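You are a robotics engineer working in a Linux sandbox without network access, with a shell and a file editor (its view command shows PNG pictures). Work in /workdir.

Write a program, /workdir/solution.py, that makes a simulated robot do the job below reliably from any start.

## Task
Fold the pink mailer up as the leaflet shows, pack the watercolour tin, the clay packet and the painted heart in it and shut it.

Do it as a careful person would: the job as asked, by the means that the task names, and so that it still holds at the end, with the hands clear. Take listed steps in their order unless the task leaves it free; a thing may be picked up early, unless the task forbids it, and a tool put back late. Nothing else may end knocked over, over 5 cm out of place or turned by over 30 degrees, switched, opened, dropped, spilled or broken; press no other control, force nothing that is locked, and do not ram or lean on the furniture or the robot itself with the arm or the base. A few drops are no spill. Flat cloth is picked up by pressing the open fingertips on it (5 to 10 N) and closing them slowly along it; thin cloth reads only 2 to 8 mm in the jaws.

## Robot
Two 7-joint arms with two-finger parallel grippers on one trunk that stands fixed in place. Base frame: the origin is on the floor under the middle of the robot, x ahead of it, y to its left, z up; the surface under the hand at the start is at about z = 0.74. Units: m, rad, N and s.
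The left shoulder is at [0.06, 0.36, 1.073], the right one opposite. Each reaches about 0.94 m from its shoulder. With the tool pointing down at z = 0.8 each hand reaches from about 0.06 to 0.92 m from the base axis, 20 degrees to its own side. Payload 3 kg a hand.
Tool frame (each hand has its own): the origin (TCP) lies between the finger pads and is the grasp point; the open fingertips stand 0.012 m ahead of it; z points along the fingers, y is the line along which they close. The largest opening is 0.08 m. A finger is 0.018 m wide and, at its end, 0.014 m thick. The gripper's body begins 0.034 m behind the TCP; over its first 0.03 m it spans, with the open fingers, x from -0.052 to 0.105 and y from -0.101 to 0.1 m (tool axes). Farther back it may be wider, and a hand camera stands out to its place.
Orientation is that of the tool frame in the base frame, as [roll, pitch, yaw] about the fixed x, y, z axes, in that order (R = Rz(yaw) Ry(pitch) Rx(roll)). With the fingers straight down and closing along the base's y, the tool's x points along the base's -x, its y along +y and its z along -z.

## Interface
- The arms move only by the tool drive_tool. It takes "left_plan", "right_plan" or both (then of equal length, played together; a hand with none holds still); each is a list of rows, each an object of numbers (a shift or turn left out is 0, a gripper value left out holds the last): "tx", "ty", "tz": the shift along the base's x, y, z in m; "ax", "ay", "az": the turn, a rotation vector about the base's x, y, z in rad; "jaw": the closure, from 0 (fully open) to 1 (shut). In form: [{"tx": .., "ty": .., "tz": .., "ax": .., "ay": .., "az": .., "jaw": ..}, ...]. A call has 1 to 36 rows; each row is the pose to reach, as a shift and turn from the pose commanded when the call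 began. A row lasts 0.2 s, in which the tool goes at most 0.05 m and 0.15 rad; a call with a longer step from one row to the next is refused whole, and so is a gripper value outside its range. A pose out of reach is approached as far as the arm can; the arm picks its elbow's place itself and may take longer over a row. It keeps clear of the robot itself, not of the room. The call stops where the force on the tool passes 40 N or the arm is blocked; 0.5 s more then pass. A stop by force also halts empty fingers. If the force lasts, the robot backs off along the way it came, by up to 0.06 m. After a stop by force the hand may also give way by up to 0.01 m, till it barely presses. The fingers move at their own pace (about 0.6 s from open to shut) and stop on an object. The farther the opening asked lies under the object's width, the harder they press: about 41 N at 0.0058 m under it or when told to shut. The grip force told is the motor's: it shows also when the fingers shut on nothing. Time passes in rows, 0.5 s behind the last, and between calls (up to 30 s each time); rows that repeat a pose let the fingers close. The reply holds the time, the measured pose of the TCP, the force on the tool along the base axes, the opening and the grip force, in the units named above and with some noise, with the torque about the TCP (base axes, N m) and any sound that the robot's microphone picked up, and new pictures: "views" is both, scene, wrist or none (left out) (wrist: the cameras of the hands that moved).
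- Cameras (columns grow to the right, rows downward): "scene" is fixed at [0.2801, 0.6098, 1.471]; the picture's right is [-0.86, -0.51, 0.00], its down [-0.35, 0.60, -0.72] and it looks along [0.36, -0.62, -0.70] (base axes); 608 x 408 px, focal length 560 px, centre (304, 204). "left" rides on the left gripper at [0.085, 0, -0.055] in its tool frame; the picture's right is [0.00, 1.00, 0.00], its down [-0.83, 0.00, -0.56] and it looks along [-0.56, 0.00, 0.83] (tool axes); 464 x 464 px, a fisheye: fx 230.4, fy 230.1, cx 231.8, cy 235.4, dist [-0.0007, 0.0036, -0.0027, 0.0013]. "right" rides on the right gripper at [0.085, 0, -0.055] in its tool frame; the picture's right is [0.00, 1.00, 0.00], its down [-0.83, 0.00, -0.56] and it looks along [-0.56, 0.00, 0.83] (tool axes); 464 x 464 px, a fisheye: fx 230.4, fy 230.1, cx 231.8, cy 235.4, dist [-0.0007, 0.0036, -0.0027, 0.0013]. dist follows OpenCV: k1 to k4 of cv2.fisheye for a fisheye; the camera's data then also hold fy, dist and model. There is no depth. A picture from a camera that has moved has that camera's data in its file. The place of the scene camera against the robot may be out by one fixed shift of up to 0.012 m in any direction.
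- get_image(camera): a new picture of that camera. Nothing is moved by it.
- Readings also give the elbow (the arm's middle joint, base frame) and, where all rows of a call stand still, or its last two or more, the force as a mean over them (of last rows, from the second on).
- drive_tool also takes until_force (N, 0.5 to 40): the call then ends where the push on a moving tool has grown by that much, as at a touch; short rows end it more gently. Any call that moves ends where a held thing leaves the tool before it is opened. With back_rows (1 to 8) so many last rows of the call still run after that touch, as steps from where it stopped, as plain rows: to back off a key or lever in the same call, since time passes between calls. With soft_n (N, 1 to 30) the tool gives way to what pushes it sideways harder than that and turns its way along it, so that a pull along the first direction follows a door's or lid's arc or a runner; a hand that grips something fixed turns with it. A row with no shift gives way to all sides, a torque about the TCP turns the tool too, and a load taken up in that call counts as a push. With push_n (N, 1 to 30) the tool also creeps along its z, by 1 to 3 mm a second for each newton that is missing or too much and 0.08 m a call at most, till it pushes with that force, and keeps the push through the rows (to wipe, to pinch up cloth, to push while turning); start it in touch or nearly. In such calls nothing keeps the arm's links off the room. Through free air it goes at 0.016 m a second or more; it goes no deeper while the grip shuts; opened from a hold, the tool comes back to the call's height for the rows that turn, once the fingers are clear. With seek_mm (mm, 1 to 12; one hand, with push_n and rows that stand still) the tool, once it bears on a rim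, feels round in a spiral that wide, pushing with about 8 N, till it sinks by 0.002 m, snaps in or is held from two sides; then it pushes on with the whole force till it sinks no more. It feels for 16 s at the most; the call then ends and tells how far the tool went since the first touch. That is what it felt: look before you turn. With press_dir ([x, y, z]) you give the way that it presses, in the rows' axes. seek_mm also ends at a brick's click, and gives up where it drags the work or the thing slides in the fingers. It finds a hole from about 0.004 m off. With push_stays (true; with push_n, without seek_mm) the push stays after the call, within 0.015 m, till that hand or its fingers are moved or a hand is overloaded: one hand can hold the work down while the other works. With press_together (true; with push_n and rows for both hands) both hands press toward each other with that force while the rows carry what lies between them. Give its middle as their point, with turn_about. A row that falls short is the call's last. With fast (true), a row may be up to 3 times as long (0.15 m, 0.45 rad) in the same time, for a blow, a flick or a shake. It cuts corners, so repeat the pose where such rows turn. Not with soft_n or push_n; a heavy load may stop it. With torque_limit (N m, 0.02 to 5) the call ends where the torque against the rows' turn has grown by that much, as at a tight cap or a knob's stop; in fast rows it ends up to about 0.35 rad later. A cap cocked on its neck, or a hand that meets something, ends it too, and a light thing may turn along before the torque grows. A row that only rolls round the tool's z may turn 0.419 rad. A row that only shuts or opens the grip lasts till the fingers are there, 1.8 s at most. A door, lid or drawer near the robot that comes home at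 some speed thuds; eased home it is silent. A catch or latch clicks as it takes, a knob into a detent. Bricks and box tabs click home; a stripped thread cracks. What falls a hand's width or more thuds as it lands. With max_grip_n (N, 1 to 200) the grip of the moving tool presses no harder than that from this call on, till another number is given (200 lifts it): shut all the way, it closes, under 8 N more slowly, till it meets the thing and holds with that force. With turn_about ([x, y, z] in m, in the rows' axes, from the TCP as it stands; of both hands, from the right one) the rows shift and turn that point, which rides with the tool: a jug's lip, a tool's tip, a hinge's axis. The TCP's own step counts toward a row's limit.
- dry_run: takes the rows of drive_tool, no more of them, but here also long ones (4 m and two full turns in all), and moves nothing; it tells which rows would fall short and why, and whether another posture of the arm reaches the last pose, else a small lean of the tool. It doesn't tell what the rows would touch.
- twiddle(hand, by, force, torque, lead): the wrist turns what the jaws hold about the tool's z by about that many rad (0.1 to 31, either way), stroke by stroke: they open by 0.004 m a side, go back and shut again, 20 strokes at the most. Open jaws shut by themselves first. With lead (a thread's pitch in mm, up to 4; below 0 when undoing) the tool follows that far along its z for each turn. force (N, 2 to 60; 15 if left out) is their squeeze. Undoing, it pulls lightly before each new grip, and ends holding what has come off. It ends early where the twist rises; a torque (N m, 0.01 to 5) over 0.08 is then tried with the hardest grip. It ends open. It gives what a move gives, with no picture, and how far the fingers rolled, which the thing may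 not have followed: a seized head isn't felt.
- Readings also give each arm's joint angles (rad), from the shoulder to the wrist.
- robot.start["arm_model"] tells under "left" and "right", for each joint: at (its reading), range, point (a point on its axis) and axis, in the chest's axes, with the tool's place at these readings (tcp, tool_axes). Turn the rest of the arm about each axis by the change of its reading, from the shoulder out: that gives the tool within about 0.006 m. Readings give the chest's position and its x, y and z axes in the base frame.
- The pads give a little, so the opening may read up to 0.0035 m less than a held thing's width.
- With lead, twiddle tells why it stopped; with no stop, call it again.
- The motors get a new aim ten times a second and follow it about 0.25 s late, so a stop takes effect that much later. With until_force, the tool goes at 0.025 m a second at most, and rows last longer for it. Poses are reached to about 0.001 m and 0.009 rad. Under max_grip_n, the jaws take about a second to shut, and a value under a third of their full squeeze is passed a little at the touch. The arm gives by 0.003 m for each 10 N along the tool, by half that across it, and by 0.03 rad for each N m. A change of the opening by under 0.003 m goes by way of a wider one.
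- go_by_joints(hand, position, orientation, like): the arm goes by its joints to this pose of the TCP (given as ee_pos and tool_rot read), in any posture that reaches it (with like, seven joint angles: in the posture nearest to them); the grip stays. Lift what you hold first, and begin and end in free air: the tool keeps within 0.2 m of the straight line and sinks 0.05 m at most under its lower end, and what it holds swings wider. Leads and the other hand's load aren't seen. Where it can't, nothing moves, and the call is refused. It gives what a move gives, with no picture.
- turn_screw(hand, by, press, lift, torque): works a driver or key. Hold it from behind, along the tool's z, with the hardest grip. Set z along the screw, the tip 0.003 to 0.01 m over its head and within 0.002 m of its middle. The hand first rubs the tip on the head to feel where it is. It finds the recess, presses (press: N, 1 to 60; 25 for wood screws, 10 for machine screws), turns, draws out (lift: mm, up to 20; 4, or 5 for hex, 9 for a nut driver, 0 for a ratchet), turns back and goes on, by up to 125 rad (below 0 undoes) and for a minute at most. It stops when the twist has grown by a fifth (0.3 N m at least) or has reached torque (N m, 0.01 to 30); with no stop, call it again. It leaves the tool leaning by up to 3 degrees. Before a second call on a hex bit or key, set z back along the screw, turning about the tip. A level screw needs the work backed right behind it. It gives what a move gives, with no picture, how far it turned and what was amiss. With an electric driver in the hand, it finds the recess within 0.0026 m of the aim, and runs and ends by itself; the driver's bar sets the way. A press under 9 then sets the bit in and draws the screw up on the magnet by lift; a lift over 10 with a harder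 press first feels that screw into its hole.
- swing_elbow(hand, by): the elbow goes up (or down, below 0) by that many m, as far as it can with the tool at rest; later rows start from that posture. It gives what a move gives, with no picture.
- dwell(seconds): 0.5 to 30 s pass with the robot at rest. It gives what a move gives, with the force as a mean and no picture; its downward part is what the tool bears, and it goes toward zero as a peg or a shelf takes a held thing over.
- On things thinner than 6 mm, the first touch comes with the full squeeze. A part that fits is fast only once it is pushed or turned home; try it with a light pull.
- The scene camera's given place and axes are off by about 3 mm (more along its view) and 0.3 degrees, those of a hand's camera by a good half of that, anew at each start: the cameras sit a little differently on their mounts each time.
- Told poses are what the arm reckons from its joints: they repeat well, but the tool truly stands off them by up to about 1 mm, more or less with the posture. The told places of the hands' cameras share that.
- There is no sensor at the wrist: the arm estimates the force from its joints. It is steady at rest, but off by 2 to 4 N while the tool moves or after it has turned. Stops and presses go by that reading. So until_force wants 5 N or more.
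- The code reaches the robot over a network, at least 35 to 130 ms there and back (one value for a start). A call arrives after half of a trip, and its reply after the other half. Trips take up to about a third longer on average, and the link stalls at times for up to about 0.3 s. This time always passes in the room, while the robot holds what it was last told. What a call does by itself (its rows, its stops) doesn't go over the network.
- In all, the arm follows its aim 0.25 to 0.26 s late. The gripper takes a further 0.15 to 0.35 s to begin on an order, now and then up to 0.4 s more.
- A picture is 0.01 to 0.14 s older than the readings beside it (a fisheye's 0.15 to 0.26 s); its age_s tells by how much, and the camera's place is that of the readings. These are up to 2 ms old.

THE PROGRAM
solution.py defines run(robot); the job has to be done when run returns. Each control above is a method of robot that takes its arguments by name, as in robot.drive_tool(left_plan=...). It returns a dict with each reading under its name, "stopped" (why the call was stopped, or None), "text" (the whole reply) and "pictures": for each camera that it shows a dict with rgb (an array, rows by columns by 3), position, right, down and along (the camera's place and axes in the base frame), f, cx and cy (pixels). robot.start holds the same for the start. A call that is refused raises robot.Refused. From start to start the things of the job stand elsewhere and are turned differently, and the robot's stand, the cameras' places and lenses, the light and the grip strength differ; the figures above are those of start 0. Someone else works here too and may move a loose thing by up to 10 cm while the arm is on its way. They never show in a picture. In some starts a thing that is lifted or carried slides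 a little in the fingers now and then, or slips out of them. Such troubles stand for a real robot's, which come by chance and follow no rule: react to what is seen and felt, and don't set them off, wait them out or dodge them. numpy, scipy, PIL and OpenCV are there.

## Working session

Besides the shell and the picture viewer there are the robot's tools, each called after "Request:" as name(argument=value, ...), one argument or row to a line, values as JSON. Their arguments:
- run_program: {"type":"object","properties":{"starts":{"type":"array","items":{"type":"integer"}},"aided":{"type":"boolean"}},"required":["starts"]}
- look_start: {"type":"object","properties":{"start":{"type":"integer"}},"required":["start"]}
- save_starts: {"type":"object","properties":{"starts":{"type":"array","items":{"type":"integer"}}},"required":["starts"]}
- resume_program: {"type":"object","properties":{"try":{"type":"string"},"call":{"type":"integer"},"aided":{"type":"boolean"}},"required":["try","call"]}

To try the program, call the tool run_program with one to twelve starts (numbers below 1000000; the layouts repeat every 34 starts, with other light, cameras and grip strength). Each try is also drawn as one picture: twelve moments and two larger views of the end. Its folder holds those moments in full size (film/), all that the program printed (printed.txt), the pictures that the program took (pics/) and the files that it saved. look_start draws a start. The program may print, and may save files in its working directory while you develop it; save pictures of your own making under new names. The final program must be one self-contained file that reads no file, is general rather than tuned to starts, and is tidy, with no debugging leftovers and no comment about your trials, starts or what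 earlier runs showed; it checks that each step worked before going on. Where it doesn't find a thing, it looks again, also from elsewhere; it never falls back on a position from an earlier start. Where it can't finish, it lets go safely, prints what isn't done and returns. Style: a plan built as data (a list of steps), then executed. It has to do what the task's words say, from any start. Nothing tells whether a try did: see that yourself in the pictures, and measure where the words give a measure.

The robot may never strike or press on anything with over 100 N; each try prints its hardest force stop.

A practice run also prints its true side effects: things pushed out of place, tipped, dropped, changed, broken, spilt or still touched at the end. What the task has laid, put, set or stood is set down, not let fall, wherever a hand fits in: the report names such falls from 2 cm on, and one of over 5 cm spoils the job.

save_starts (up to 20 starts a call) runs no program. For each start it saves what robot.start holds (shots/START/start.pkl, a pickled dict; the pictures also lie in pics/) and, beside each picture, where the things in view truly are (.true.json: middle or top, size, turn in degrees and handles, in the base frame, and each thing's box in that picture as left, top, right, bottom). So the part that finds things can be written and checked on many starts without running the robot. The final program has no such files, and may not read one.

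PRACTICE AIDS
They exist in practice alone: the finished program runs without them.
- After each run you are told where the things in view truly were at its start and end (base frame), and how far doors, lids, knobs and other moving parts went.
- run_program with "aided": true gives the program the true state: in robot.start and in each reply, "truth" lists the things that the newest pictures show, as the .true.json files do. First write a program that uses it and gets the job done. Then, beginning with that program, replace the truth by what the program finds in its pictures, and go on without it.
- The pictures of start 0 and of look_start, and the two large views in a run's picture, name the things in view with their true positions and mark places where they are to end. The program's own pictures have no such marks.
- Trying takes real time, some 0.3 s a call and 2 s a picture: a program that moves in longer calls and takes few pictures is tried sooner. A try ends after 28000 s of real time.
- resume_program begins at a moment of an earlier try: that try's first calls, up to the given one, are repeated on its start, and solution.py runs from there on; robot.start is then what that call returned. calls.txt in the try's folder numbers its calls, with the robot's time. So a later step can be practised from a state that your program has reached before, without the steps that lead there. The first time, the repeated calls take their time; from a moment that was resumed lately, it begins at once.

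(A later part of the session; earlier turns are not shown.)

```bash
cd /workdir && cat src/e_plan.py src/f_dev.py && cat dev/L.sh
```

```text
# ---------------------------------------------------------------- the plan

def square(*names):
    return dict.fromkeys(names, (75, 90, 105))


def side_done(side):
    return {**square(*(f'{side} {part}' for part in ('outer', 'top', 'inner', 'front ear', 'back ear'))), **square('front', 'back')}


# What is done, the function that does it and its arguments, and the hinge angles (least, usual, most) that it must leave.
PLAN = [
    ('find the blank and the gifts', survey, (), None),
    ("slide the blank to the table's edge", slide_to_edge, (), None),
    ('start the front and back creases', start_creases, (), {'back': (12, 24, 60), 'tipped': (-9, 12, 45), 'front': (25, 42, 90)}),
    ('raise the front wall', raise_front, (), {'front': (68, 82, 100), 'tipped': (-9, 12, 45)}),
    ('raise the back wall', raise_back, (), {'back': (68, 78, 100), 'tipped': (-9, 0, 9)}),
    ('fold the left ears in', fold_ears, ('left',), {'left front ear': (50, None, 105), 'left back ear': (50, None, 105)}),
    ('fold the right ears in', fold_ears, ('right',), {'right front ear': (50, None, 105), 'right back ear': (50, None, 105)}),
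    ('fold and lock the right wall', fold_side, ('right',), side_done('right')),
    ('fold and lock the left wall', fold_side, ('left',), side_done('left')),
    ('bring the box within reach of both hands', bring_within_reach, (), None),
    ('pack the watercolour tin', pack, ('tin', 44, 10, 24, 24), {}),
    ('pack the clay packet', pack, ('clay', 36, 10, -22, 9), {}),
    ('pack the painted heart', pack, ('heart', 39, 0, -30.5, -30.5), {}),
    ('fold the tuck flap', fold_tuck, (), {'tuck': (68, 81, 105)}),
    ('fold the left wing', fold_wing, ('left',), {'left wing': (58, 76, 105)}),
    ('fold the right wing', fold_wing, ('right',), {'right wing': (58, 76, 105)}),
    ('lower the wings into the box', lower_lid, (), {'lid': (26, 35, 65), **square('back', 'left wing', 'right wing')}),
    ('tuck the lid in', shut_lid, (), {'lid': (84, 90, 100), **square('tuck')}),
]
ATTEMPTS = 3


def carry_out(job, action, arguments, result):
    action(job, *arguments)
    if result is not None:
        job.look({name: usual for name, (_, usual, _) in result.items() if usual is not None})
        for name, (least, _, most) in result.items():
            require(least <= job.shape[name] <= most, f'the {name} panel stands at {job.shape[name]:.0f} degrees')


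import pickle, os, json, builtins, time, traceback
np.set_printoptions(precision=1, suppress=True, linewidth=200)
def log(*a):
    with open('log.txt','a') as f: builtins.print(*a,file=f)
NAMES={'back wall':'back','front wall':'front','lid':'lid','tuck flap':'tuck'}
for _s in SIDE:
    for a,b in (('outer wall','outer'),('wall top','top'),('inner wall','inner'),('front ear','front ear'),('back ear','back ear'),('lid wing','wing')): NAMES[f'{_s} {a}']=f'{_s} {b}'
def sh(k): return ''.join(w[0] for w in k.split()).upper() if ' ' in k else k
class Tap:
    def __init__(s,r): s.r=r; s.T={}; s.n=0; s.Refused=r.Refused; s.start=r.start
    def __getattr__(s,name):
        def call(**k):
            o=getattr(s.r,name)(**k); s.n+=1
            if name=='get_image': s.T.update({t['name']:t for t in o.get('truth',[])})
            else:
                s.T={}
                fr=[f for f in traceback.extract_stack() if f.name not in('call','move','go','wait')][-1]
                with open('q.txt','a') as f: f.write(f"{s.n} {fr.name}:{fr.lineno} t={o['clock']} "+' | '.join(f"{np.round(np.array(o[h+'_ee_pos'])*1000-TABLE,1)} F{np.round(o[h+'_force']).astype(int)} g{o[h+'_finger_gap']*1000:.1f}" for h in SIDE)+' Q '+json.dumps([list(map(float,o[h+'_joint angles'])) for h in SIDE])+'\n')
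                extra=[l for l in o['text'].split('\n') if l and not l.startswith(('left_','right_','chest','clock','left joints allow','right joints allow','stops so far'))]
                if extra and name!='dwell': log('   !!',s.n,fr.name,fr.lineno,str(extra)[:230])
            return o
        return call
def true_shape(T):
    S={NAMES[n[12:]]:t['now'] for n,t in T.items() if 'now' in t and n[12:] in NAMES}; E=[];Yw=[]; m=T.get('pink mailer')
    for n,p,a in (('back wall',(54,0),-90),('front wall',(-54,0),90),('left outer wall',(0,88.2),0),('right outer wall',(0,-88.2),180)):
        t=T.get('pink mailer '+n)
        if t and (n=='back wall' or not m or m['tilt']<3): Yw.append((np.degrees(np.arctan2(t['axis'][1],t['axis'][0]))-a+180)%360-180); E.append((np.array(t['pivot'][:2])*1000,p))
    if Yw: S['floor']=np.mean(Yw); S['x'],S['y']=np.mean([q-turn(Z,S['floor'])[:2,:2]@p for q,p in E],0)
    if m: S['tipped']=m['tilt']
    return S
_views=Arms.views
def views(self,shape,sides=tuple(SIDE)):
    V=_views(self,shape,sides); fr=traceback.extract_stack()[-2].name
    self.rec=dict(n=self.robot.n,fn=fr,step=STEP[0],pics={v.side:v.picture for v in V},balls=list(self.balls()),shape=dict(shape),T=self.robot.T,S=true_shape(self.robot.T))
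    pickle.dump(self.rec,open(f'v{self.robot.n:03d}.pkl','wb')); return V
Arms.views=views
_fit=Job.fit
def fit(self,V,expected):
    r=self.arms.rec; r['expected']=expected; pickle.dump(r,open(f"v{r['n']:03d}.pkl",'wb')); t0=time.time()
    q=_fit(self,V,expected); S=r['S']; e=self.shape
    log(f"   fit q={q:.2f} {time.time()-t0:.0f}s",' '.join(f"{sh(k)}={e[k]:.1f}"+(f"({e[k]-S[k]:+.1f})" if k in S else '') for k in('x','y','floor')),' '.join(f"{sh(k)}={e[k]:.0f}"+(f"/{S[k]:.0f}" if k in S else '') for k in ['tipped',*PANELS] if k!='floor' and (k in expected or abs(e[k]-S.get(k,e[k]))>(3 if ' ' not in k else 9))))
    if USE_TRUTH and 'x' in S: self.believe({**e,**expected,**S}); return 1
    return q
Job.fit=fit
_fg=find_gift
def find_gift(view,name,*a):
    r=_fg(view,name,*a); t=[t for n,t in JOB[0].arms.robot.T.items() if name in n.split()]
    log('   gift',name,round(r[0],2),np.array(r[1:]),'local',JOB[0].arms.local(np.array([r[1],r[2],0]))[:2],*[('err',np.array(r[1:3])-np.array(t['centre'][:2])*1000,t['centre'][2],t['tilt']) for t in t]); return r
find_gift=find_gift
STEP=[0];JOB=[0]
def run(robot):
    robot=Tap(robot); job=JOB[0]=Job(robot); first=0
    if RESUME:
        first,shape,job.table_edge,job.gifts=RESUME; job.gifts={k:np.array(v) for k,v in job.gifts.items()}; job.believe(shape)
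    for i,(what,action,args,result) in enumerate(PLAN):
        if i<first or i>LAST: continue
        STEP[0]=i; log(f'{i} {what} call={robot.n} t={job.arms.reply["clock"]}')
        with open('state.txt','a') as f: f.write(repr((robot.n,i,{k:float(v) for k,v in job.shape.items()},job.table_edge and float(job.table_edge),{k:list(map(float,v)) for k,v in job.gifts.items()}))+'\n')
        for k in range(TRIES):
            try: carry_out(job,action,args,result); break
            except Trouble as t:
                log('   TROUBLE',robot.n,str(t)[:150]); job.arms.views(job.shape); log('     ',' '.join(f'{sh(k)}={v:.0f}' for k,v in job.arms.rec['S'].items() if abs(v)>2)); robot.get_image(camera='scene'); job.let_go()
                if k==TRIES-1: return
                if i: job.look({n:job.shape[n] for n in result or {}})
        if i==0: log('   edge',job.table_edge,np.array([job.shape[k] for k in MOUNT_SPREAD]))
    log('DONE',robot.n,job.arms.reply['clock'])
#!/bin/bash
date +%H:%M; for d in $(ls -d /workdir/runs/*|sort -V|tail -${1:-1}); do echo "== $(basename $d) $(stat -c %w $d/log.txt | cut -c12-19) $(stat -c %y $d/log.txt | cut -c12-19)"; cat $d/log.txt | sed -E 's/^([0-9]+) .* call=([0-9]+).*/[\1 c\2]/' | awk '/^\[/{printf "\n%s",$0;next}{printf "%s",$0}' | tr -s ' '; echo; done
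```

```bash
cd /workdir && cat src/b_vision.py
```

```text
# ---------------------------------------------------------------- the mailer's shape

def blank_panels():
    """name: (parent, point on the hinge, hinge axis, outline on the flat blank)"""
    def mirrored(half):
        return half + [(x, -y) for x, y in half[::-1]]

    panels = {
        'floor': (None, (0, 0), Z, mirrored([(-54, 88), (54, 88)])),
        'front': ('floor', (-54, 0), Y, mirrored([(-106, 4), (-110, 9), (-116.5, 11), (-116.5, 85), (-54, 85)])),
        'back': ('floor', (54, 0), -Y, mirrored([(54, 85), (117, 85)])),
        'lid': ('back', (117, 0), -Y, mirrored([(117, 77), (222, 77)])),
        'tuck': ('lid', (222, 0), -Y, mirrored([(222, 71), (264, 71), (275, 66), (280, 55)])),
    }
    ear = [(56.5, 85), (56.5, 131), (60, 134.5), (99, 134.5), (113, 110), (115, 85)]
    sided = {
        'front ear': ('front', 85, [(-x, y) for x, y in ear]),
        'back ear': ('back', 85, ear),
        'wing': ('lid', 77, [(119.5, 77), (130, 100), (150, 118), (166, 130), (198, 130), (216, 77)]),
        'outer': ('floor', 88.2, [(-54, 88.2), (54, 88.2), (54, 151.2), (-54, 151.2)]),
        'top': ('{} outer', 151.2, [(-51, 151.2), (51, 151.2), (51, 158.1), (-51, 158.1)]),
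        'inner': ('{} top', 158.1, [(-51, 158.1), (51, 158.1), (48.5, 220), (-48.5, 220)]),
    }
    for side, s in SIDE.items():
        for name, (parent, hinge, outline) in sided.items():
            panels[f'{side} {name}'] = (parent.format(side), (0, s * hinge), s * X, [(x, s * y) for x, y in outline])
    return panels


def rim_points(outline, spacing=6):
    corners = np.array(outline, float)
    runs = [np.linspace(a, b, int(np.linalg.norm(b - a) / spacing) + 1, endpoint=False)
            for a, b in zip(corners, np.roll(corners, -1, 0))]
    return np.pad(np.concatenate(runs), ((0, 0), (0, 1)))


PANELS = blank_panels()
RIMS = {name: rim_points(panel[3]) for name, panel in PANELS.items()}
HALF_CARD = 1.5
MOUNT_SPREAD = {(side, i): spread for side in SIDE for i, spread in enumerate([1.5, 1.5, 2, 0.2, 0.2, 0.2])}
FLAT = dict.fromkeys(['x', 'y', 'tipped', *PANELS, *MOUNT_SPREAD], 0.0)


def panel_poses(shape):
    """A shape holds the floor's x, y, turn ('floor') and backward tip, every hinge's angle and the cameras' misalignment."""
    poses = {None: (np.eye(3), np.array([shape['x'], shape['y'], HALF_CARD]))}
    for name, (parent, pivot, axis, _) in PANELS.items():
        R, t = poses[parent]
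        folded = R @ turn(axis, shape[name])
        if parent is None:
            R, folded, pivot = folded, folded @ turn(Y, shape['tipped']), (54, 0)
        poses[name] = (folded, t + (R - folded)[:, :2] @ pivot)
    return poses


def faces(shape, eye):
    """The rim of each panel's face that is turned to the eye."""
    poses = panel_poses(shape)
    rims = []
    for name, rim in RIMS.items():
        R, t = poses[name]
        rims.append(rim @ R.T + t + R[:, 2] * np.clip((eye - t) @ R[:, 2] / 10, -HALF_CARD, HALF_CARD))
    return rims


# ---------------------------------------------------------------- seeing

MAGENTA = np.float32([1, -1.75, 0.75])  # nil on white, wood and the blue table


def sample(image, pixels, outside=0):
    pixels = pixels.astype(np.float32)
    return cv2.remap(image, pixels[..., 0], pixels[..., 1], cv2.INTER_LINEAR, borderValue=outside)


class View:
    """One picture, its camera, and which of its pixels are pink or may be hidden by the robot."""

    def __init__(self, side, picture, shape, robot_balls=()):
        self.side, self.picture = side, picture
        self.align(shape)
        self.rgb = cv2.GaussianBlur(np.asarray(picture['rgb'], np.float32), (0, 0), 0.7)
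        self.tone = np.log(self.rgb + 4)
        self.warm = self.tone[..., 0] - self.tone[..., 2]
        magenta, light = self.tone @ MAGENTA, self.rgb[..., 1]
        cast = np.median(magenta[(magenta < 0.18) & (light > 50) & (light < 200)])
        glare = np.clip((light - 225) / 15, 0, 1)
        share = (magenta - cast * np.interp(light, [180, 250], [1, 0])) / np.interp(light, [100, 180, 250], [0.4, 0.3, 0.03])
        self.pink = np.float32(np.clip(1.6 * share - 0.3, 0, 1) * (1 - glare) + 0.5 * glare)
        self.rosy = self.rgb @ MAGENTA + 15 * self.pink
        rows, cols = np.indices(self.pink.shape)
        hidden = np.uint8(np.hypot(cols - picture['cx'], rows - picture['cy']) > 1.08 * picture['f'])
        ring = np.array([[cosd(a), sind(a)] for a in range(0, 360, 20)])
        for centre, radius in robot_balls:
            sight = centre - self.eye
            distance = np.linalg.norm(sight)
            if sight @ self.axes[2] > 0 and distance > 1.1 * radius:
                across = np.linalg.svd(sight[None])[2][1:] * radius / np.sqrt(1 - (radius / distance) ** 2)
                cv2.fillPoly(hidden, [np.int32(self.project(centre + ring @ across))], 1)
        self.vote = np.float32((2 * self.pink - 1 + 0.5 * glare) * ((hidden == 0) | (self.pink > 0.7)))
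        self.clear = np.float32(hidden == 0)
        self.legible = np.float32(1 - glare)

    def align(self, shape):
        offset = np.array([shape[self.side, i] for i in range(6)])
        told = np.array([self.picture[axis] for axis in ('right', 'down', 'along')])
        self.eye = np.array(self.picture['position']) * 1000 - TABLE + offset[:3] @ told
        self.axes = turn(offset[3:], 1) @ told

    def project(self, points):
        picture = self.picture
        q = (points - self.eye) @ self.axes.T
        radius = np.hypot(q[..., 0], q[..., 1]) + 1e-9
        angle = np.arctan2(radius, q[..., 2])
        scale = angle * np.polyval([*picture['dist'][::-1], 1], np.minimum(angle, 1.6) ** 2) / radius
        return q[..., :2] * scale[..., None] * [picture['f'], picture['fy']] + [picture['cx'] - 0.5, picture['cy'] - 0.5]

    def outline(self, shape):
        self.align(shape)
        rims = faces(shape, self.eye)
        return np.split(self.project(np.concatenate(rims)), np.cumsum([len(r) for r in rims])[:-1])

    def cover(self, polygons):
        mask = np.zeros(self.pink.shape, np.uint8)
        for polygon in polygons:
            cv2.fillPoly(mask, [np.int32(polygon * 16)], 1, shift=4)
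        return mask

    def overlap(self, shape):
        """Pink pixels less other pixels under the shape."""
        mask = self.cover(self.outline(shape))
        return cv2.mean(self.vote, mask)[0] * cv2.countNonZero(mask)

    def midpoints(self, shape):
        return np.concatenate([(p + np.roll(p, -1, 0)) / 2 for p in self.outline(shape)])

    def edge_offsets(self, shape, reach):
        """For the rim pieces on the silhouette: index, outward normal, pixels to where the pink ends (or nan)."""
        polygons = self.outline(shape)
        mask = np.float32(self.cover(polygons))
        run = np.concatenate([np.roll(p, -1, 0) - p for p in polygons])
        middle = np.concatenate(polygons) + run / 2
        normal = run[:, ::-1] * [1, -1] / (np.linalg.norm(run, axis=1, keepdims=True) + 1e-9)
        normal *= np.concatenate([[np.sign(cv2.contourArea(np.float32(p), True))] * len(p) for p in polygons])[:, None]

        def along(image, steps):
            return sample(image, middle[:, None] + normal[:, None] * np.array(steps)[:, None])

        index = np.flatnonzero((along(mask, [2, 4, 6]).max(1) < 0.5) & (along(self.clear, [-3, 0, 3]).min(1) > 0.5)
                               & (along(self.legible, [-3, 3]).max(1) > 0.5))
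        steps = np.arange(-reach - 3, reach + 3.1, 0.5)
        windows = np.lib.stride_tricks.sliding_window_view(along(self.pink, steps), 13, axis=1)[index]
        drop = windows[..., :6].mean(2) - windows[..., 7:].mean(2)
        best = np.argmax(drop - 0.2 * np.abs(steps[6:-6]) / reach, axis=1)
        each = np.arange(len(index))
        profile = np.lib.stride_tricks.sliding_window_view(along(self.rosy, steps), 13, axis=1)[index, best]
        fall = np.maximum(-np.diff(profile), 0) ** 2 + 1e-9
        offset = steps[6:-6][best] + fall @ np.arange(-2.75, 3, 0.5) / fall.sum(1)
        return index, normal[index], np.where(drop[each, best] > 0.3, offset, np.nan)

    def from_above(self, image, xs, ys, height=0.0):
        grid = np.stack(np.meshgrid(xs, ys, [height], indexing='ij'), -1)[:, :, 0]
        return sample(image, self.project(grid))


def refine(views, guess, spread, reaches=(14, 10, 7, 5, 3, 3)):
    """Fits the shape's silhouette to the pink edges; also gives the share of the silhouette that agrees."""
    keys = list(spread)
    shape = dict(guess)
    stiffness = np.array([spread[k] for k in keys], float) ** -2
    agreement = 0
    for reach in reaches:
        slopes, offsets = [], []
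        for view in views:
            index, normal, offset = view.edge_offsets(shape, reach)
            here = view.midpoints(shape)[index]
            moved = [view.midpoints({**shape, k: shape[k] + 0.2})[index] for k in keys]
            slopes.append(np.stack([((m - here) * normal).sum(1) / 0.2 for m in moved], 1))
            offsets.append(offset)
        slopes, offsets = np.concatenate(slopes), np.nan_to_num(np.concatenate(offsets), nan=1e3)
        agreement = np.sum(np.abs(offsets) < 2.5) / max(len(offsets), 40)
        weight = 0.15 / (1 + (offsets / (0.6 * reach)) ** 2) ** 2
        pull = stiffness * [guess[k] - shape[k] for k in keys]
        step = np.linalg.solve((slopes.T * weight) @ slopes + np.diag(stiffness), (slopes.T * weight) @ offsets + pull)
        shape.update({k: shape[k] + d for k, d in zip(keys, step)})
    return shape, agreement


def search(views, guess, spread):
    """Tries each uncertain value in turn over a wide range and keeps what covers the pink best."""
    def merit(shape):
        return sum(v.overlap(shape) for v in views) - 25 * sum(abs(shape[k] - guess[k]) / s for k, s in spread.items())

    shape = dict(guess)
    for steps in ([-6, -4.5, -3, -2, -1, 0, 1, 2, 3, 4.5, 6], [-2, -1, -0.5, 0, 0.5, 1, 2]):
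        for key, size in spread.items():
            values = shape[key] + size * np.array(steps)
            if key not in ('x', 'y', 'floor'):
                values = np.unique(np.clip(values, 0, 100))
            shape = max(({**shape, key: value} for value in values), key=merit)
    return shape


def hinge_by_edges(view, shape, name):
    """The angle at which a panel's rim best follows the picture's edges: for pink card in front of pink card."""
    edges = cv2.GaussianBlur(np.hypot(*np.gradient(view.tone[..., 1])), (0, 0), 2)

    def strength(angle):
        R, t = panel_poses({**shape, name: angle})[name]
        return np.sqrt(sample(edges, view.project(RIMS[name] @ R.T + t)[None])).mean()

    return max(range(0, 111, 3), key=strength)


def find_blank(views, flat):
    """Where the flat blank lies, searched over the whole table."""
    cell = 4
    xs, ys = np.arange(50, 1150, cell), np.arange(-600, 900, cell)
    votes = sum(view.from_above(view.vote, xs, ys, 3) for view in views)
    best = (-np.inf, None)
    for angle in range(-60, 61, 4):
        shape = {**flat, 'x': 300, 'y': 300, 'floor': angle}
        stencil = np.zeros((600 // cell, 600 // cell), np.float32)
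        for rim in faces(shape, 1000 * Z):
            cv2.fillPoly(stencil, [np.int32(np.round(rim[:, 1::-1] / cell))], 1)
        _, score, _, (col, row) = cv2.minMaxLoc(cv2.matchTemplate(votes, stencil, cv2.TM_CCORR))
        if score > best[0]:
            best = (score, {**shape, 'x': xs[row] + 300.0, 'y': ys[col] + 300.0})
    return best[1]


def find_table_edge(views, shape):
    """The x at which the warm floor gives way to the blue table, on both sides of the blank; None if unseen."""
    xs = np.arange(shape['x'] - 330, shape['x'], 1.0)
    found = []
    for view in views:
        ys = shape['y'] + np.arange(-250, 251, 10.0)
        warm = view.from_above(np.clip(view.warm, -0.1, 0.3), xs, ys)
        plain = view.from_above(view.clear * (view.pink < 0.5), xs, ys)
        for column, ok in zip(warm.T, plain.T):
            drop = np.convolve(column, np.repeat([-0.1, 0.1], 10), 'valid') * (np.convolve(ok, np.ones(20), 'valid') > 19.5)
            if drop.max() > 0.25:
                found.append(xs[drop.argmax()] + 9.5)
    return np.median(found) if len(found) >= 8 else None


# ---------------------------------------------------------------- the gifts

def bar(up, left, height, width):
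    return [(up + a * height / 2, left + b * width / 2) for a, b in ((1, 1), (1, -1), (-1, -1), (-1, 1))]


PAINTS = [(150, 55, 55), (160, 95, 50), (165, 135, 45), (60, 105, 75), (75, 110, 150), (115, 80, 135)]
HALF_HEART = [(-20, 0), (-8, 13), (0, 21), (7, 24.5), (15, 22), (19.5, 16), (19.5, 8), (13, 0)]
GIFT_HEIGHT, BOARD_HEIGHT = 16, 6
GIFT_LOOKS = {  # size of the patch that is matched, its ground colour, and the marks on it
    'tin': ((38, 64), (35, 55, 85), [(bar(1, 0, 4, 56), (90, 105, 125)), (bar(13, 15, 5, 28), (90, 105, 125))]
            + [(bar(-12, 25 - 10 * i, 8.5, 8.5), paint) for i, paint in enumerate(PAINTS)]),
    'clay': ((30, 58), (150, 138, 100), [(bar(6.5, 0, 5, 49), (115, 88, 58)), (bar(-5, 0, 3.5, 36), (128, 106, 74))]),
    'heart': ((48, 56), (130, 105, 80), [(HALF_HEART + [(u, -v) for u, v in HALF_HEART[::-1]], (130, 40, 50))]),
}


def gift_features(name, tone, cell):
    """What the gift is known by, with shadows taken out as far as may be."""
    red, green, blue = tone.transpose(2, 0, 1)
    if name == 'heart':
        return (tone @ MAGENTA)[..., None]
    detail = np.clip(green - cv2.morphologyEx(green, cv2.MORPH_CLOSE, np.ones((int(9 / cell) | 1,) * 2)), -0.6, 0)
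    return np.float32(np.dstack([red - green, blue - green, detail * (1 if name == 'clay' else 0.3)]))


def match_gift(view, name, centre, top, reach, angles, cell):
    """Matches of the gift's top face near centre, one for each turn, best first: score, x, y, turn."""
    size, ground, marks = GIFT_LOOKS[name]
    drawn = np.full((size[0] * 4, size[1] * 4, 3), ground, np.float32)
    for outline, colour in marks:
        cv2.fillPoly(drawn, [np.int32((np.array(outline) * 4 + np.array(size) * 2)[:, ::-1])], colour)
    drawn = cv2.resize(cv2.GaussianBlur(drawn, (0, 0), 4), None, fx=0.25 / cell, fy=0.25 / cell, interpolation=cv2.INTER_AREA)
    pattern = gift_features(name, np.log(drawn + 4), cell)
    pattern -= pattern.mean((0, 1))
    us, vs = [(np.arange(n + 2 * int(reach / cell)) - int(reach / cell) - (n - 1) / 2) * cell for n in pattern.shape[:2]]
    grid = np.stack(np.meshgrid(us, vs, [top - GIFT_HEIGHT / 2 * (name == 'heart')], indexing='ij'), -1)[:, :, 0]
    matches = []
    for angle in angles:
        R = turn(Z, angle)
        tone = sample(view.tone, view.project(grid @ R.T + [*centre, 0]))
        seen = gift_features(name, tone, cell)
        likeness = cv2.matchTemplate(seen, pattern, cv2.TM_CCOEFF_NORMED)
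        if name == 'clay':
            beige = np.float32(tone[..., 1] - tone[..., 2] > 0.12)
            likeness *= cv2.matchTemplate(beige, np.ones(pattern.shape[:2], np.float32), cv2.TM_CCORR) / pattern[..., 0].size
        contrast = np.maximum(cv2.matchTemplate(seen, pattern, cv2.TM_CCORR) / np.sum(pattern ** 2), 1e-3)
        _, score, _, (col, row) = cv2.minMaxLoc(likeness * np.minimum(1, np.minimum(2 * contrast, 2 / contrast)))
        matches.append((score, *(centre + R[:2, :2] @ (np.array([row, col]) - int(reach / cell)) * cell), angle))
    return sorted(matches, reverse=True)


def find_gift(view, name, centre, top, reach):
    rough = match_gift(view, name, centre, top, reach, range(-180, 180, 8), 1.5)[:5]
    return max(match_gift(view, name, (x, y), top, 4, np.arange(-6, 7, 1.5) + a, 0.5)[0] for _, x, y, a in rough)
```

```bash
cd /workdir && ls runs | tail -8 && dev/L.sh 4 && cat dev/kin2.py
```

```text
035_start0
036_start0
037_start0
038_start0
039_start18
039_start22
039_start31
039_start5
00:58
== 039_start5 00:52:12 00:55:24

[0 c1] gift tin 0.91 [ 739.1 -301. 9. ] local [ 118.7 -411.6] ('err', array([4.1, 2. ]), 0.754, 0) gift heart 0.95 [ 568.8 -312.7 15. ] local [ -51.8 -418.1] ('err', array([3.8, 4.3]), 0.754, 0) edge 500.5534704518726 [ 1. -0.5 6.6 -0.2 -0.1 -0. -0.8 0.9 5.7 -0.4 0.1 0.3]
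[1 c20] fit q=0.79 1s x=612.5(+4.2) y=107.1(+0.3) floor=1.7(+0.0) fit q=0.95 0s x=567.5(+1.0) y=119.0(+0.0) floor=-0.1(-0.1) 
[2 c32] fit q=0.68 1s x=566.9(+1.4) y=119.3(+0.3) floor=0.3(+0.3) tipped=2/0 front=38 back=37DONE 54 89.9
== 039_start18 00:52:15 00:54:33

[0 c1] gift tin 0.95 [586.6 -82.9 9. ] local [ 73.6 -359.2] ('err', array([2.6, 3.1]), 0.754, 0) gift heart 0.98 [418.2 -93.1 15. ] local [ -94.9 -369.2] ('err', array([4.2, 3.9]), 0.754, 0) edge 349.98480044542123 [ 0.1 1.1 2. -0. -0.1 -0.1 1.5 0.6 1.8 -0.2 -0.1 0.3]
[1 c19] fit q=0.83 0s x=514.9(+1.9) y=276.3(+1.3) floor=0.2(+0.2) fit q=0.96 0s x=444.0(+0.0) y=291.0(+1.0) floor=-0.0(-0.0) 
[2 c31] !! 38 start_creases 639 ['right hand out of reach, approached as far as the arm can: row 17 (row 17: the arm would meet the other arm; short by 0.007 m and 0.0 rad)'] TROUBLE 38 a pose was out of reach back=47 front=6 x=444 y=290 tipped=47
== 039_start22 00:52:14 00:54:36

[0 c1] gift tin 0.96 [640.2 -47.3 10.5] local [ 56.6 -381.4] ('err', array([0.2, 2.7]), 0.754, 0) gift heart 0.97 [471.9 -63.7 16.5] local [-112.1 -370.3] ('err', array([0.9, 4.3]), 0.754, 0) edge 397.8574945792586 [-1. -0.5 1.9 -0.1 -0.2 0.1 1.3 -0.3 1.8 -0.1 0.1 0.1]
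[1 c20] fit q=0.90 1s x=522.8(-0.7) y=319.8(-0.3) floor=9.4(+0.2) fit q=0.98 1s x=490.7(-1.3) y=326.9(-0.6) floor=0.1(+0.1) 
[2 c32] !! 39 start_creases 639 ['right hand out of reach, approached as far as the arm can: row 17 (row 17: the arm would meet the other arm; short by 0.014 m and 0.0 rad)'] TROUBLE 39 a pose was out of reach back=44 front=6 x=492 y=327 tipped=45
== 039_start31 00:52:14 00:54:50

[0 c1] gift tin 0.64 [ 651.6 -255.1 -2. ] local [ 219.7 -326.8] ('err', array([0.6, 4.9]), 0.754, 0) gift tin 0.97 [ 650.3 -258.1 -1. ] local [ 219. -329.9] ('err', array([-0.7, 1.9]), 0.754, 0) gift heart 0.93 [ 480.6 -236.6 4. ] local [ 48.5 -343.4] ('err', array([-0.4, 7.4]), 0.754, 0) edge 397.34580488455407 [ 0.1 0.4 5.3 0.1 -0.2 0.1 0.1 0. 5.3 -0. 0.2 0.1]
[1 c24] fit q=0.88 0s x=504.3(+0.2) y=108.6(+0.8) floor=-11.5(+0.5) fit q=0.98 1s x=479.5(-1.0) y=137.7(+1.2) floor=-0.2(-0.2) 
[2 c37] !! 44 start_creases 639 ['right hand out of reach, approached as far as the arm can: row 20 (row 20: the arm would meet the other arm; short by 0.009 m and 0.0 rad)'] TROUBLE 44 a pose was out of reach back=59 front=6 x=481 y=136 tipped=59
import sys,re,types
from replica import *
G={}
for f in('a_head','b_vision','c_arms','d_steps','e_plan'): exec(compile(open(f'/workdir/src/{f}.py').read(),f,'exec'),G)
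import traceback
def make(fr,kin=True):
    s=Sim(fr,kin=kin); job=G['Job'](s); job.believe({**G['FLAT'],'x':fr[0],'y':fr[1],'floor':fr[2]}); job.table_edge=fr[0]-80
    gx=fr[3] if len(fr)>3 else fr[0]+100
    job.gifts={n:np.array([gx+d,fr[1]-380.]) for n,d in(('tin',85),('clay',0),('heart',-85))}
    job.arms.views=lambda sh,sides=(0,1):[None]*len(sides)
    job.fit=lambda V,e:(job.shape.update(e),1)[1]
    G['require']=lambda *a:0; G['hinge_by_edges']=lambda *a:75
    G['find_gift']=lambda v,n,*a:(1,*job.gifts[n],0); G['match_gift']=lambda v,n,*a:[(1,*job.gifts[n],0)]
    def gbj(hand,position,orientation,like): s.q[hand]=ik(hand,*s.cmd[hand],np.array(like))[0]; return s.reply()
    s.go_by_joints=gbj
    if len(sys.argv)>2: G['UPPER_ARM_TWIST']=float(sys.argv[2])
    return s,job
def kin(fr,steps):
    s,job=make(fr); W={}; dt=s.drive_tool
    def drive(**k):
        o=dt(**k); f=[f for f in traceback.extract_stack() if f.name not in('drive','move','go')][-1]
        if o['text'][0]=='C':
            for x in o['text'][2:].split(', '):
                k,v=x.rsplit(' ',1);v=float(v)*(-1 if 'IK' in k else 1)
                if k!='LOW' or i!=2:
                  if v<W.get(k,(99,))[0]: W[k]=(v,f.name[:6]+str(f.lineno))
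        return o
    s.drive_tool=drive; job.stand_back(); out=[]
    for i,(what,a,args,res) in enumerate(G['PLAN']):
        W.clear()
        if i not in steps: job.shape.update({k:v[1] or 0 for k,v in (res or {}).items()}); continue
        G['carry_out'](job,a,args,res)
        if W: out.append(f'{i}:'+','.join(f'{k}={v:.0f}@{t}' for k,(v,t) in W.items()))
    print(fr,round(s.d.time),' | '.join(out),flush=True)
if __name__=='__main__':
    from multiprocessing import Pool
    st=eval(sys.argv[1]) if len(sys.argv)>1 else range(1,17)
    Pool(2).starmap(kin,[(fr,st) for fr in [(496,120,0),(496,200,0),(496,335,0,640),(446,290,0,500),(568,120,0,650),(568,270,0,650),(520,140,0,700),(480,120,0,650)]])
```

```bash
cd /workdir && cat dev/replica.py | head -150; cat dev/off.py
```

```text
"""Own rough model (from measurements) of blank + floating hands, with the robot's call interface."""
import numpy as np, mujoco, cv2, pickle, itertools
from scipy.spatial.transform import Rotation as Rot
from scipy.spatial import ConvexHull
from scipy.optimize import least_squares
def sym(h): return h+[(x,-y) for x,y in h[::-1]]
PAN=[('base',None,None,None,sym([(-54,88),(54,88)]),0),
 ('front wall','base',(-54,0),(0,1,0),sym([(-116.5,85),(-54,85)]),170),
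 ('back wall','base',(54,0),(0,-1,0),sym([(54,85),(117,85)]),170),
 ('lid','back wall',(117,0),(0,-1,0),sym([(117,77),(222,77)]),154),
 ('tuck flap','lid',(222,0),(0,-1,0),sym([(222,71),(264,71),(275,66),(280,55)]),142)]
for s,n in((1,'left'),(-1,'right')):
    m=lambda L:[(x,s*y) for x,y in L]; ax=(s,0,0)
    ear=[(56.5,85),(56.5,131),(60,134.5),(99,134.5),(113,110),(115,85)]
    PAN+=[(n+' front ear','front wall',(-86,85*s),ax,m([(-x,y) for x,y in ear]),58),(n+' back ear','back wall',(86,85*s),ax,m(ear),58),
     (n+' lid wing','lid',(168,77*s),ax,m([(119.5,77),(130,100),(150,118),(166,130),(198,130),(216,77)]),97),
     (n+' outer wall','base',(0,88.2*s),ax,m([(-54,88.2),(54,88.2),(54,151.2),(-54,151.2)]),108),
     (n+' wall top',n+' outer wall',(0,151.2*s),ax,m([(-51,151.2),(51,151.2),(51,158.1),(-51,158.1)]),102),
     (n+' inner wall',n+' wall top',(0,158.1*s),ax,m([(-51,158.1),(51,158.1),(48.5,219),(-48.5,219)]),102)]
def box(x,y,z): return list(itertools.product(x,y,z))
def cyl(r,z): return [(r*np.cos(a),r*np.sin(a),k) for a in np.arange(12)*np.pi/6 for k in z]
HAND={'body':box((-16,16),(-100,100),(-34,))+box((-22,22),(-102,102),(-70,))+box((-23,23),(-92,92),(-112,))+cyl(32,(-95,-105)),
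 'bbox':box((-52,-29),(-17,17),(-44,-80)),'cam':[(x,y,z) for x,z in((75,-62),(94,-47),(110,-69),(91,-84)) for y in(-14,14)],
 'rod':box((28,),(-5,5),(-88,-99))+box((85,),(-5,5),(-66,-77)),'l7':cyl(45,(-103,-160)),'l6':cyl(50,(-160,-285))}
FING={'f':box((-8.75,8.75),(9,14),(12.2,))+box((-9,9),(9,15),(-7,))+box((-10.4,10.4),(20,26),(-22,))+box((-10.5,10.5),(0,26),(-41,)),'pad':box((-8.5,8.5),(0,9.5),(-6,11.4))}
def vs(v): return ' '.join(f'{x/1000:.5f}' for x in np.ravel(v))
class Refused(Exception): pass
ARM=pickle.load(open('/workdir/shots/0/start.pkl','rb'))['arm_model']
for a in ARM.values():
    for k in ('point','axis','at','range','tool_axes'): a[k]=np.array(a[k],float)
def fk(h,q):
    a=ARM[h];R=np.eye(3);t=np.array([0,0,1.073]);pts=[];ax=[]
    for i in range(7):
        p=a['point'][i];pts.append(R@p+t);ax.append(R@a['axis'][i]);Q=cv2.Rodrigues(a['axis'][i]*(q[i]-a['at'][i]))[0];t=t+R@(p-Q@p);R=R@Q
    return R@a['tcp']+t,R@a['tool_axes'].T,np.array(pts),np.array(ax)
def ik(h,p,R,q):
    lo,hi=ARM[h]['range'].T;q=q.copy()
    for it in range(25):
        pp,RR,pts,ax=fk(h,q);e=np.r_[p-pp,.3*cv2.Rodrigues(R@RR.T)[0].ravel()]
        if np.linalg.norm(e)<3e-4 and it>1: break
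        J=np.r_[np.cross(ax,pp-pts).T,.3*ax.T];Ji=J.T@np.linalg.inv(J@J.T+2e-4*np.eye(6))
        n=.1*(np.maximum(lo+.3-q,0)-np.maximum(q-hi+.3,0))
        q=np.clip(q+np.clip(Ji@e+(n-Ji@J@n)*(it<6),-.2,.2),lo,hi)
    return q,np.linalg.norm(e)
def balls(h,q):
    p,R,P,A=fk(h,q);z=R[:,2];w=P[5];f=(P[3]-w)/np.linalg.norm(P[3]-w);g=A[4]*np.sign(A[4]@f)
    caps=[(p-.135*z,p-.245*z,.05),(w-.005*A[5],w+.075*A[5],.058),(w+.085*A[5],w+.07*A[5]+.15*g,.04),(w+.17*g,w+.36*g,.062),(P[3]-.05*A[3],P[3]+.05*A[3],.07)]
    return np.array([[*(a+(b-a)*t),r] for a,b,r in caps for t in np.linspace(0,1,6)])
def hull_pts(V):
    V=np.array(V,float)/1000;H=ConvexHull(V);return np.unique(np.round(np.concatenate([V[H.simplices[:,i]]*t+V[H.simplices[:,i-1]]*(1-t) for i in range(3) for t in np.linspace(0,1,9)]),3),axis=0),np.unique(H.equations.round(4),axis=0)
HP={n:hull_pts(v) for n,v in HAND.items()};ALLP=np.concatenate([v[0] for v in HP.values()])
def clearance(q,cmd):
    B={h:balls(h,q[h]) for h in q};L,Rr=B['left'],B['right'];W={h:ALLP@cmd[h][1].T+cmd[h][0] for h in q}
    arm=(np.linalg.norm(L[:,None,:3]-Rr[None,:,:3],axis=2)-L[:,3,None]-Rr[None,:,3]).min();hand=1
    for h,o in(('left','right'),('right','left')):
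        arm=min(arm,(np.linalg.norm(W[h][::5,None]-B[o][None,:18,:3],axis=2)-B[o][:18,3]).min()+.02)
        X=(W[h]-cmd[o][0])@cmd[o][1];hand=min(hand,*[(X@e[:,:3].T+e[:,3]).max(1).min() for _,e in HP.values()])
    return arm*1000,hand*1000,min(min(W[h][:,2].min(),(B[h][:,2]-B[h][:,3]).min()) for h in q)*1000-740
class Sim:
    Refused=Refused
    def __init__(s,frame=(563,75,0),mu=0.45,My=0.8,kin=False):
        s.My=My;s.kin=kin;A=[];s.verts={}
        def geom(n,v,**k):
            A.append(f'<mesh name="{n}" vertex="{vs(v)}"/>');s.verts[n]=np.array(v,float)/1000
            return f'<geom name="{n}" type="mesh" mesh="{n}" '+' '.join(f'{a}="{b}"' for a,b in k.items())+'/>'
        def body(P,pp):
            n,_,piv,ax,poly,L=P;piv=np.array(piv or(0,0),float)
            g=geom(n,[(x-piv[0],y-piv[1],z) for x,y in poly for z in(-1.45,1.45)],density=165)
            head=f'<body name="{n}" pos="{vs([*(piv-pp),0])}"><joint name="{n}" axis="{ax[0]} {ax[1]} {ax[2]}" damping="{L*2e-5}" armature="2e-5" range="-30 131"/>' if ax else f'<body name="base" pos="{vs([frame[0],frame[1],741.5])}" euler="0 0 {frame[2]}"><freejoint/>'
            return head+g+''.join(body(c,piv) for c in PAN if c[1]==n)+'</body>'
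        W=body(PAN[0],0);s.cmd={'left':(np.array([.58,frame[1]/1000+.05,1.02]),np.diag([-1.,1,-1])),'right':(np.array([.52,frame[1]/1000-.4,1.03]),np.diag([-1.,1,-1]))};act='';eq=''
        for h in s.cmd:
            k=h[0].upper()
            W+=f'<body name="{h}" gravcomp="1" pos="{vs(s.cmd[h][0]*1000)}" quat="0 0 1 0"><joint type="free" name="{h}"/><inertial pos="0 0 0" mass="1" diaginertia=".01 .01 .01"/>'+''.join(geom(k+'.'+n,v) for n,v in HAND.items())
            for sg in(1,-1):
                W+=f'<body name="{h}{sg}" gravcomp="1"><inertial pos="0 0 0" mass=".05" diaginertia="1e-5 1e-5 1e-5"/><joint name="{h}{sg}" type="slide" axis="0 {sg} 0" damping="100" armature="1"/>'+''.join(geom(f'{k}.{n}{"+" if sg>0 else "-"}',np.array(v)*[1,sg,1],friction=1.0 if n=='pad' else mu) for n,v in FING.items())+'</body>'
            W+='</body>';eq+=f'<joint joint1="{h}1" joint2="{h}-1" solref="0.003 1"/>';act+=f'<exclude body1="{h}1" body2="{h}-1"/>'
        s.m=m=mujoco.MjModel.from_xml_string(f'<mujoco><option timestep="0.001" integrator="implicitfast" cone="elliptic" impratio="300"/><default><geom friction="{mu}" solref="0.003 1" solimp="0.97 0.995 0.0005"/></default><asset>{"".join(A)}</asset><worldbody><geom name="table" type="plane" size="2 2 1" pos="0 0 .74"/>{W}</worldbody><equality>{eq}</equality><contact>{act}</contact></mujoco>')
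        s.d=mujoco.MjData(m);s.names=[p[0] for p in PAN[1:]];s.qi=np.array([m.joint(n).qposadr[0] for n in s.names]);s.vi=np.array([m.joint(n).dofadr[0] for n in s.names])
        s.L=np.array([p[5] for p in PAN[1:]])/1000;s.mx=np.full(16,np.radians(12));s.jaw={h:0. for h in s.cmd};s.gap={h:.08 for h in s.cmd};s.grip={h:35. for h in s.cmd};s.lock=np.zeros(16,bool)
        for h in s.cmd:
            for sg in(1,-1): s.d.joint(f'{h}{sg}').qpos[0]=.04
        s.q={h:np.array(ARM[h]['at']) for h in s.cmd};s.frames=[];s.con={}
        mujoco.mj_forward(m,s.d);s.start=s.reply()
    def pose(s,**A):
        for k,a in A.items():
            i=s.names.index(k.replace('_',' '));s.d.qpos[s.qi[i]]=np.radians(a);s.mx[i]=np.radians(a/.62+12)
        mujoco.mj_forward(s.m,s.d);s.start=s.reply()
    def save(s,f): pickle.dump((s.d.qpos.copy(),s.d.time,s.mx,s.jaw,s.gap,s.lock,s.cmd,s.q),open(f,'wb'))
    def load(s,f):
        s.d.qpos[:],s.d.time,s.mx,s.jaw,s.gap,s.lock,s.cmd,s.q=pickle.load(open(f,'rb'));mujoco.mj_forward(s.m,s.d);s.start=s.reply()
    def run(s,to,T):
        if s.kin:
            for h in to: s.d.joint(h).qpos[:]=np.r_[to[h][0],Rot.from_matrix(to[h][1]).as_quat(scalar_first=True)]
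            s.cmd=dict(to);s.d.time+=T;mujoco.mj_kinematics(s.m,s.d);return
        m,d=s.m,s.d;n=int(T*500);a=dict(s.cmd);rv={h:cv2.Rodrigues(to[h][1]@a[h][1].T)[0].ravel() for h in a}
        H=[(h,m.body(h).id,m.joint(h).dofadr[0],m.joint(h+'1').qposadr[0],m.joint(h+'1').dofadr[0]) for h in a]
        for i in range(1,n+1):
            for h,b,v,jq,jv in H:
                p=a[h][0]+(to[h][0]-a[h][0])*i/n;R=cv2.Rodrigues(rv[h]*i/n)[0]@a[h][1];Rb=d.xmat[b].reshape(3,3)
                d.qfrc_applied[v:v+3]=2500*(p-d.xpos[b])-90*(d.qvel[v:v+3]-(to[h][0]-a[h][0])/T)
                d.qfrc_applied[v+3:v+6]=35*cv2.Rodrigues(Rb.T@R)[0].ravel()-1*(d.qvel[v+3:v+6]-Rb.T@rv[h]/T)
                s.gap[h]+=np.clip(.08*(1-s.jaw[h])-(.004 if s.jaw[h]==1 else 0)-s.gap[h],-2.7e-4,2.7e-4)
                d.qfrc_applied[jv:jv+2]=np.clip(7000*(s.gap[h]-2*d.qpos[jq]),-s.grip[h],40)+max(0,-d.qpos[jq])*1e5
            th=d.qpos[s.qi];s.mx=np.maximum(s.mx,th);r=.62*(s.mx-np.radians(12))
            d.qfrc_applied[s.vi]=-s.My*s.L*np.clip((th-r)/(s.mx-r),-1,1)
            for k in(7,13):
                if not s.lock[k] and abs(th[k]-1.571)<.1 and abs(th[k:k+3].sum()-4.712)<.05: s.lock[k:k+3]=True;s.con['CLICK']=0
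            d.qfrc_applied[s.vi[s.lock]]=-1.*(th[s.lock]-np.pi/2)
            mujoco.mj_step(m,d,2)
            if i%20==0:
                f=np.zeros(6);c={}
                for j in range(d.ncon):
                    g=sorted(m.geom(x).name for x in d.contact[j].geom)
                    if '.' in g[0]+g[1]: mujoco.mj_contactForce(m,d,j,f);k='>'.join(g);c[k]=c.get(k,0)+f[0]
                for k in c: s.con[k]=max(s.con.get(k,0),c[k])
        s.cmd=dict(to)
    def drive_tool(s,left_plan=None,right_plan=None,max_grip_n=None,**k):
        a=dict(s.cmd);pl={h:p for h,p in(('left',left_plan),('right',right_plan)) if p};N=len(next(iter(pl.values())))
        for i in range(N):
            to=dict(a)
            for h,p in pl.items():
                r=p[i];to[h]=(a[h][0]+[r.get(x,0) for x in('tx','ty','tz')],Rot.from_rotvec([r.get(x,0) for x in('ax','ay','az')]).as_matrix()@a[h][1]);s.jaw[h]=r.get('jaw',s.jaw[h])
                if max_grip_n: s.grip[h]=min(35,max_grip_n)
                assert np.linalg.norm(to[h][0]-s.cmd[h][0])<.0501
                s.q[h],e=ik(h,*to[h],s.q[h]);lo,hi=ARM[h]['range'].T;mg=np.minimum(s.q[h]-lo,hi-s.q[h]);mg[3]=min(mg[3],s.q[h][3]-.65)
                if e>.001: s.con['IK '+h]=max(s.con.get('IK '+h,0),e*1000)
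                if mg.min()<.08: k=f'lim{mg.argmin()+1} '+h;s.con[k]=min(s.con.get(k,99),mg.min()*100)
            for k,x,lim in zip(('ARM','HAND','LOW'),clearance(s.q,to),(55,10,6)):
                if x<lim: s.con[k]=min(s.con.get(k,99),x)
            s.run(to,.2)
        s.run(s.cmd,.5);return s.reply()
    def dwell(s,seconds): s.run(s.cmd,min(seconds,1));return s.reply()
    def get_image(s,camera): return s.reply()
    def reply(s):
        d=s.d;r={'stopped':None,'clock':round(d.time,1),'pictures':{},'text':'C '+', '.join(f'{k} {v:.0f}' for k,v in s.con.items()) if s.con else 'clock'};s.con={}
        for h in s.cmd:
            b=d.body(h);r[h+'_ee_pos']=b.xpos.copy();r[h+'_tool_rot']=Rot.from_matrix(b.xmat.reshape(3,3)).as_euler('xyz');r[h+'_force']=2500*(b.xpos-s.cmd[h][0]);r[h+'_finger_gap']=2*d.joint(h+'1').qpos[0];r[h+'_joint angles']=s.q[h]
        R=d.body('base').xmat.reshape(3,3)
        r['truth']=[{'name':'pink mailer','centre':np.round(d.body('base').xpos,4).tolist(),'yaw':round(np.degrees(np.arctan2(R[1,0],R[0,0]))-90,1),'tilt':round(np.degrees(np.arccos(min(1,R[2,2]))))}]+[{'name':'pink mailer '+n,'now':np.degrees(d.qpos[i]),'pivot':d.joint(n).xanchor.tolist(),'axis':d.joint(n).xaxis.tolist()} for n,i in zip(s.names,s.qi)]
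        return r
    def snap(s,tag,az=140,el=25):
        s.frames.append((tag,s.d.xpos.copy(),s.d.xmat.copy()))
    def film(s,az=140,el=25,cols=5,S=330,sc=850,sel=None,c=(0,0,.08)):
        ims=[];az,el=np.radians([az,el]);w=np.array([np.cos(az)*np.cos(el),np.sin(az)*np.cos(el),np.sin(el)]);u=np.array([-np.sin(az),np.cos(az),0]);v=np.cross(u,w);C=np.array([u,v,w])
        o=s.frames[0][1][s.m.body('base').id]+c
        for tag,xp,xm in(s.frames if sel is None else s.frames[sel]):
            im=np.full((S,S,3),(170,150,110),np.uint8);Z=np.full((S,S),-1e9);ID=np.zeros((S,S),int)
            for gi,(n,V) in enumerate(s.verts.items()):
                b=s.m.geom(n).bodyid[0];Q=(V@xm[b].reshape(3,3).T+xp[b]-o)@C.T*sc+[S/2,S/2,0];Hh=ConvexHull(Q)
import pickle,glob,sys,time
for f in('a_head','b_vision','c_arms','d_steps','e_plan'): exec(open(f'/workdir/src/{f}.py').read())
np.set_printoptions(precision=1,suppress=True,linewidth=200)
def recs(run): return [pickle.load(open(f,'rb')) for f in sorted(glob.glob(f'{run}/v*.pkl'))]
def vw(r,shape=None): return [View(s,p,shape or r['shape'],r['balls']) for s,p in r['pics'].items()]
def draw(v,shape,col=(0,255,0),im=None,k=1.5):
    if im is None:
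        im=v.picture['rgb'][...,::-1].copy(); im[v.clear<.5]=im[v.clear<.5]*.75; im=cv2.resize(im,None,fx=k,fy=k,interpolation=cv2.INTER_CUBIC)
    for p in v.outline(shape): cv2.polylines(im,[np.int32(((p+.5)*k-.5)*16)],True,col,1,cv2.LINE_AA,4)
    return im
def err(e,S): return np.array([e[k]-S.get(k,np.nan) for k in('x','y','floor')])
def calib(R):
    V=sum((vw(r) for r in R[1:4]),[]); return refine(V,R[1]['shape'],{**PLACE_SPREAD,**MOUNT_SPREAD})
def show(ims,cols):
    ims=[i[::-1,::-1] for i in ims]
    while len(ims)%cols: ims.append(ims[0]*0)
    cv2.imwrite('/workdir/pics/z.png',np.vstack([np.hstack(ims[i:i+cols]) for i in range(0,len(ims),cols)]))
def refit(r,M=None):
    job=Job.__new__(Job); job.arms=Arms.__new__(Arms); job.shape={**r['shape'],**(M or {})}; q=job.fit(vw(r,job.shape),r['expected']); return job.shape,q
```

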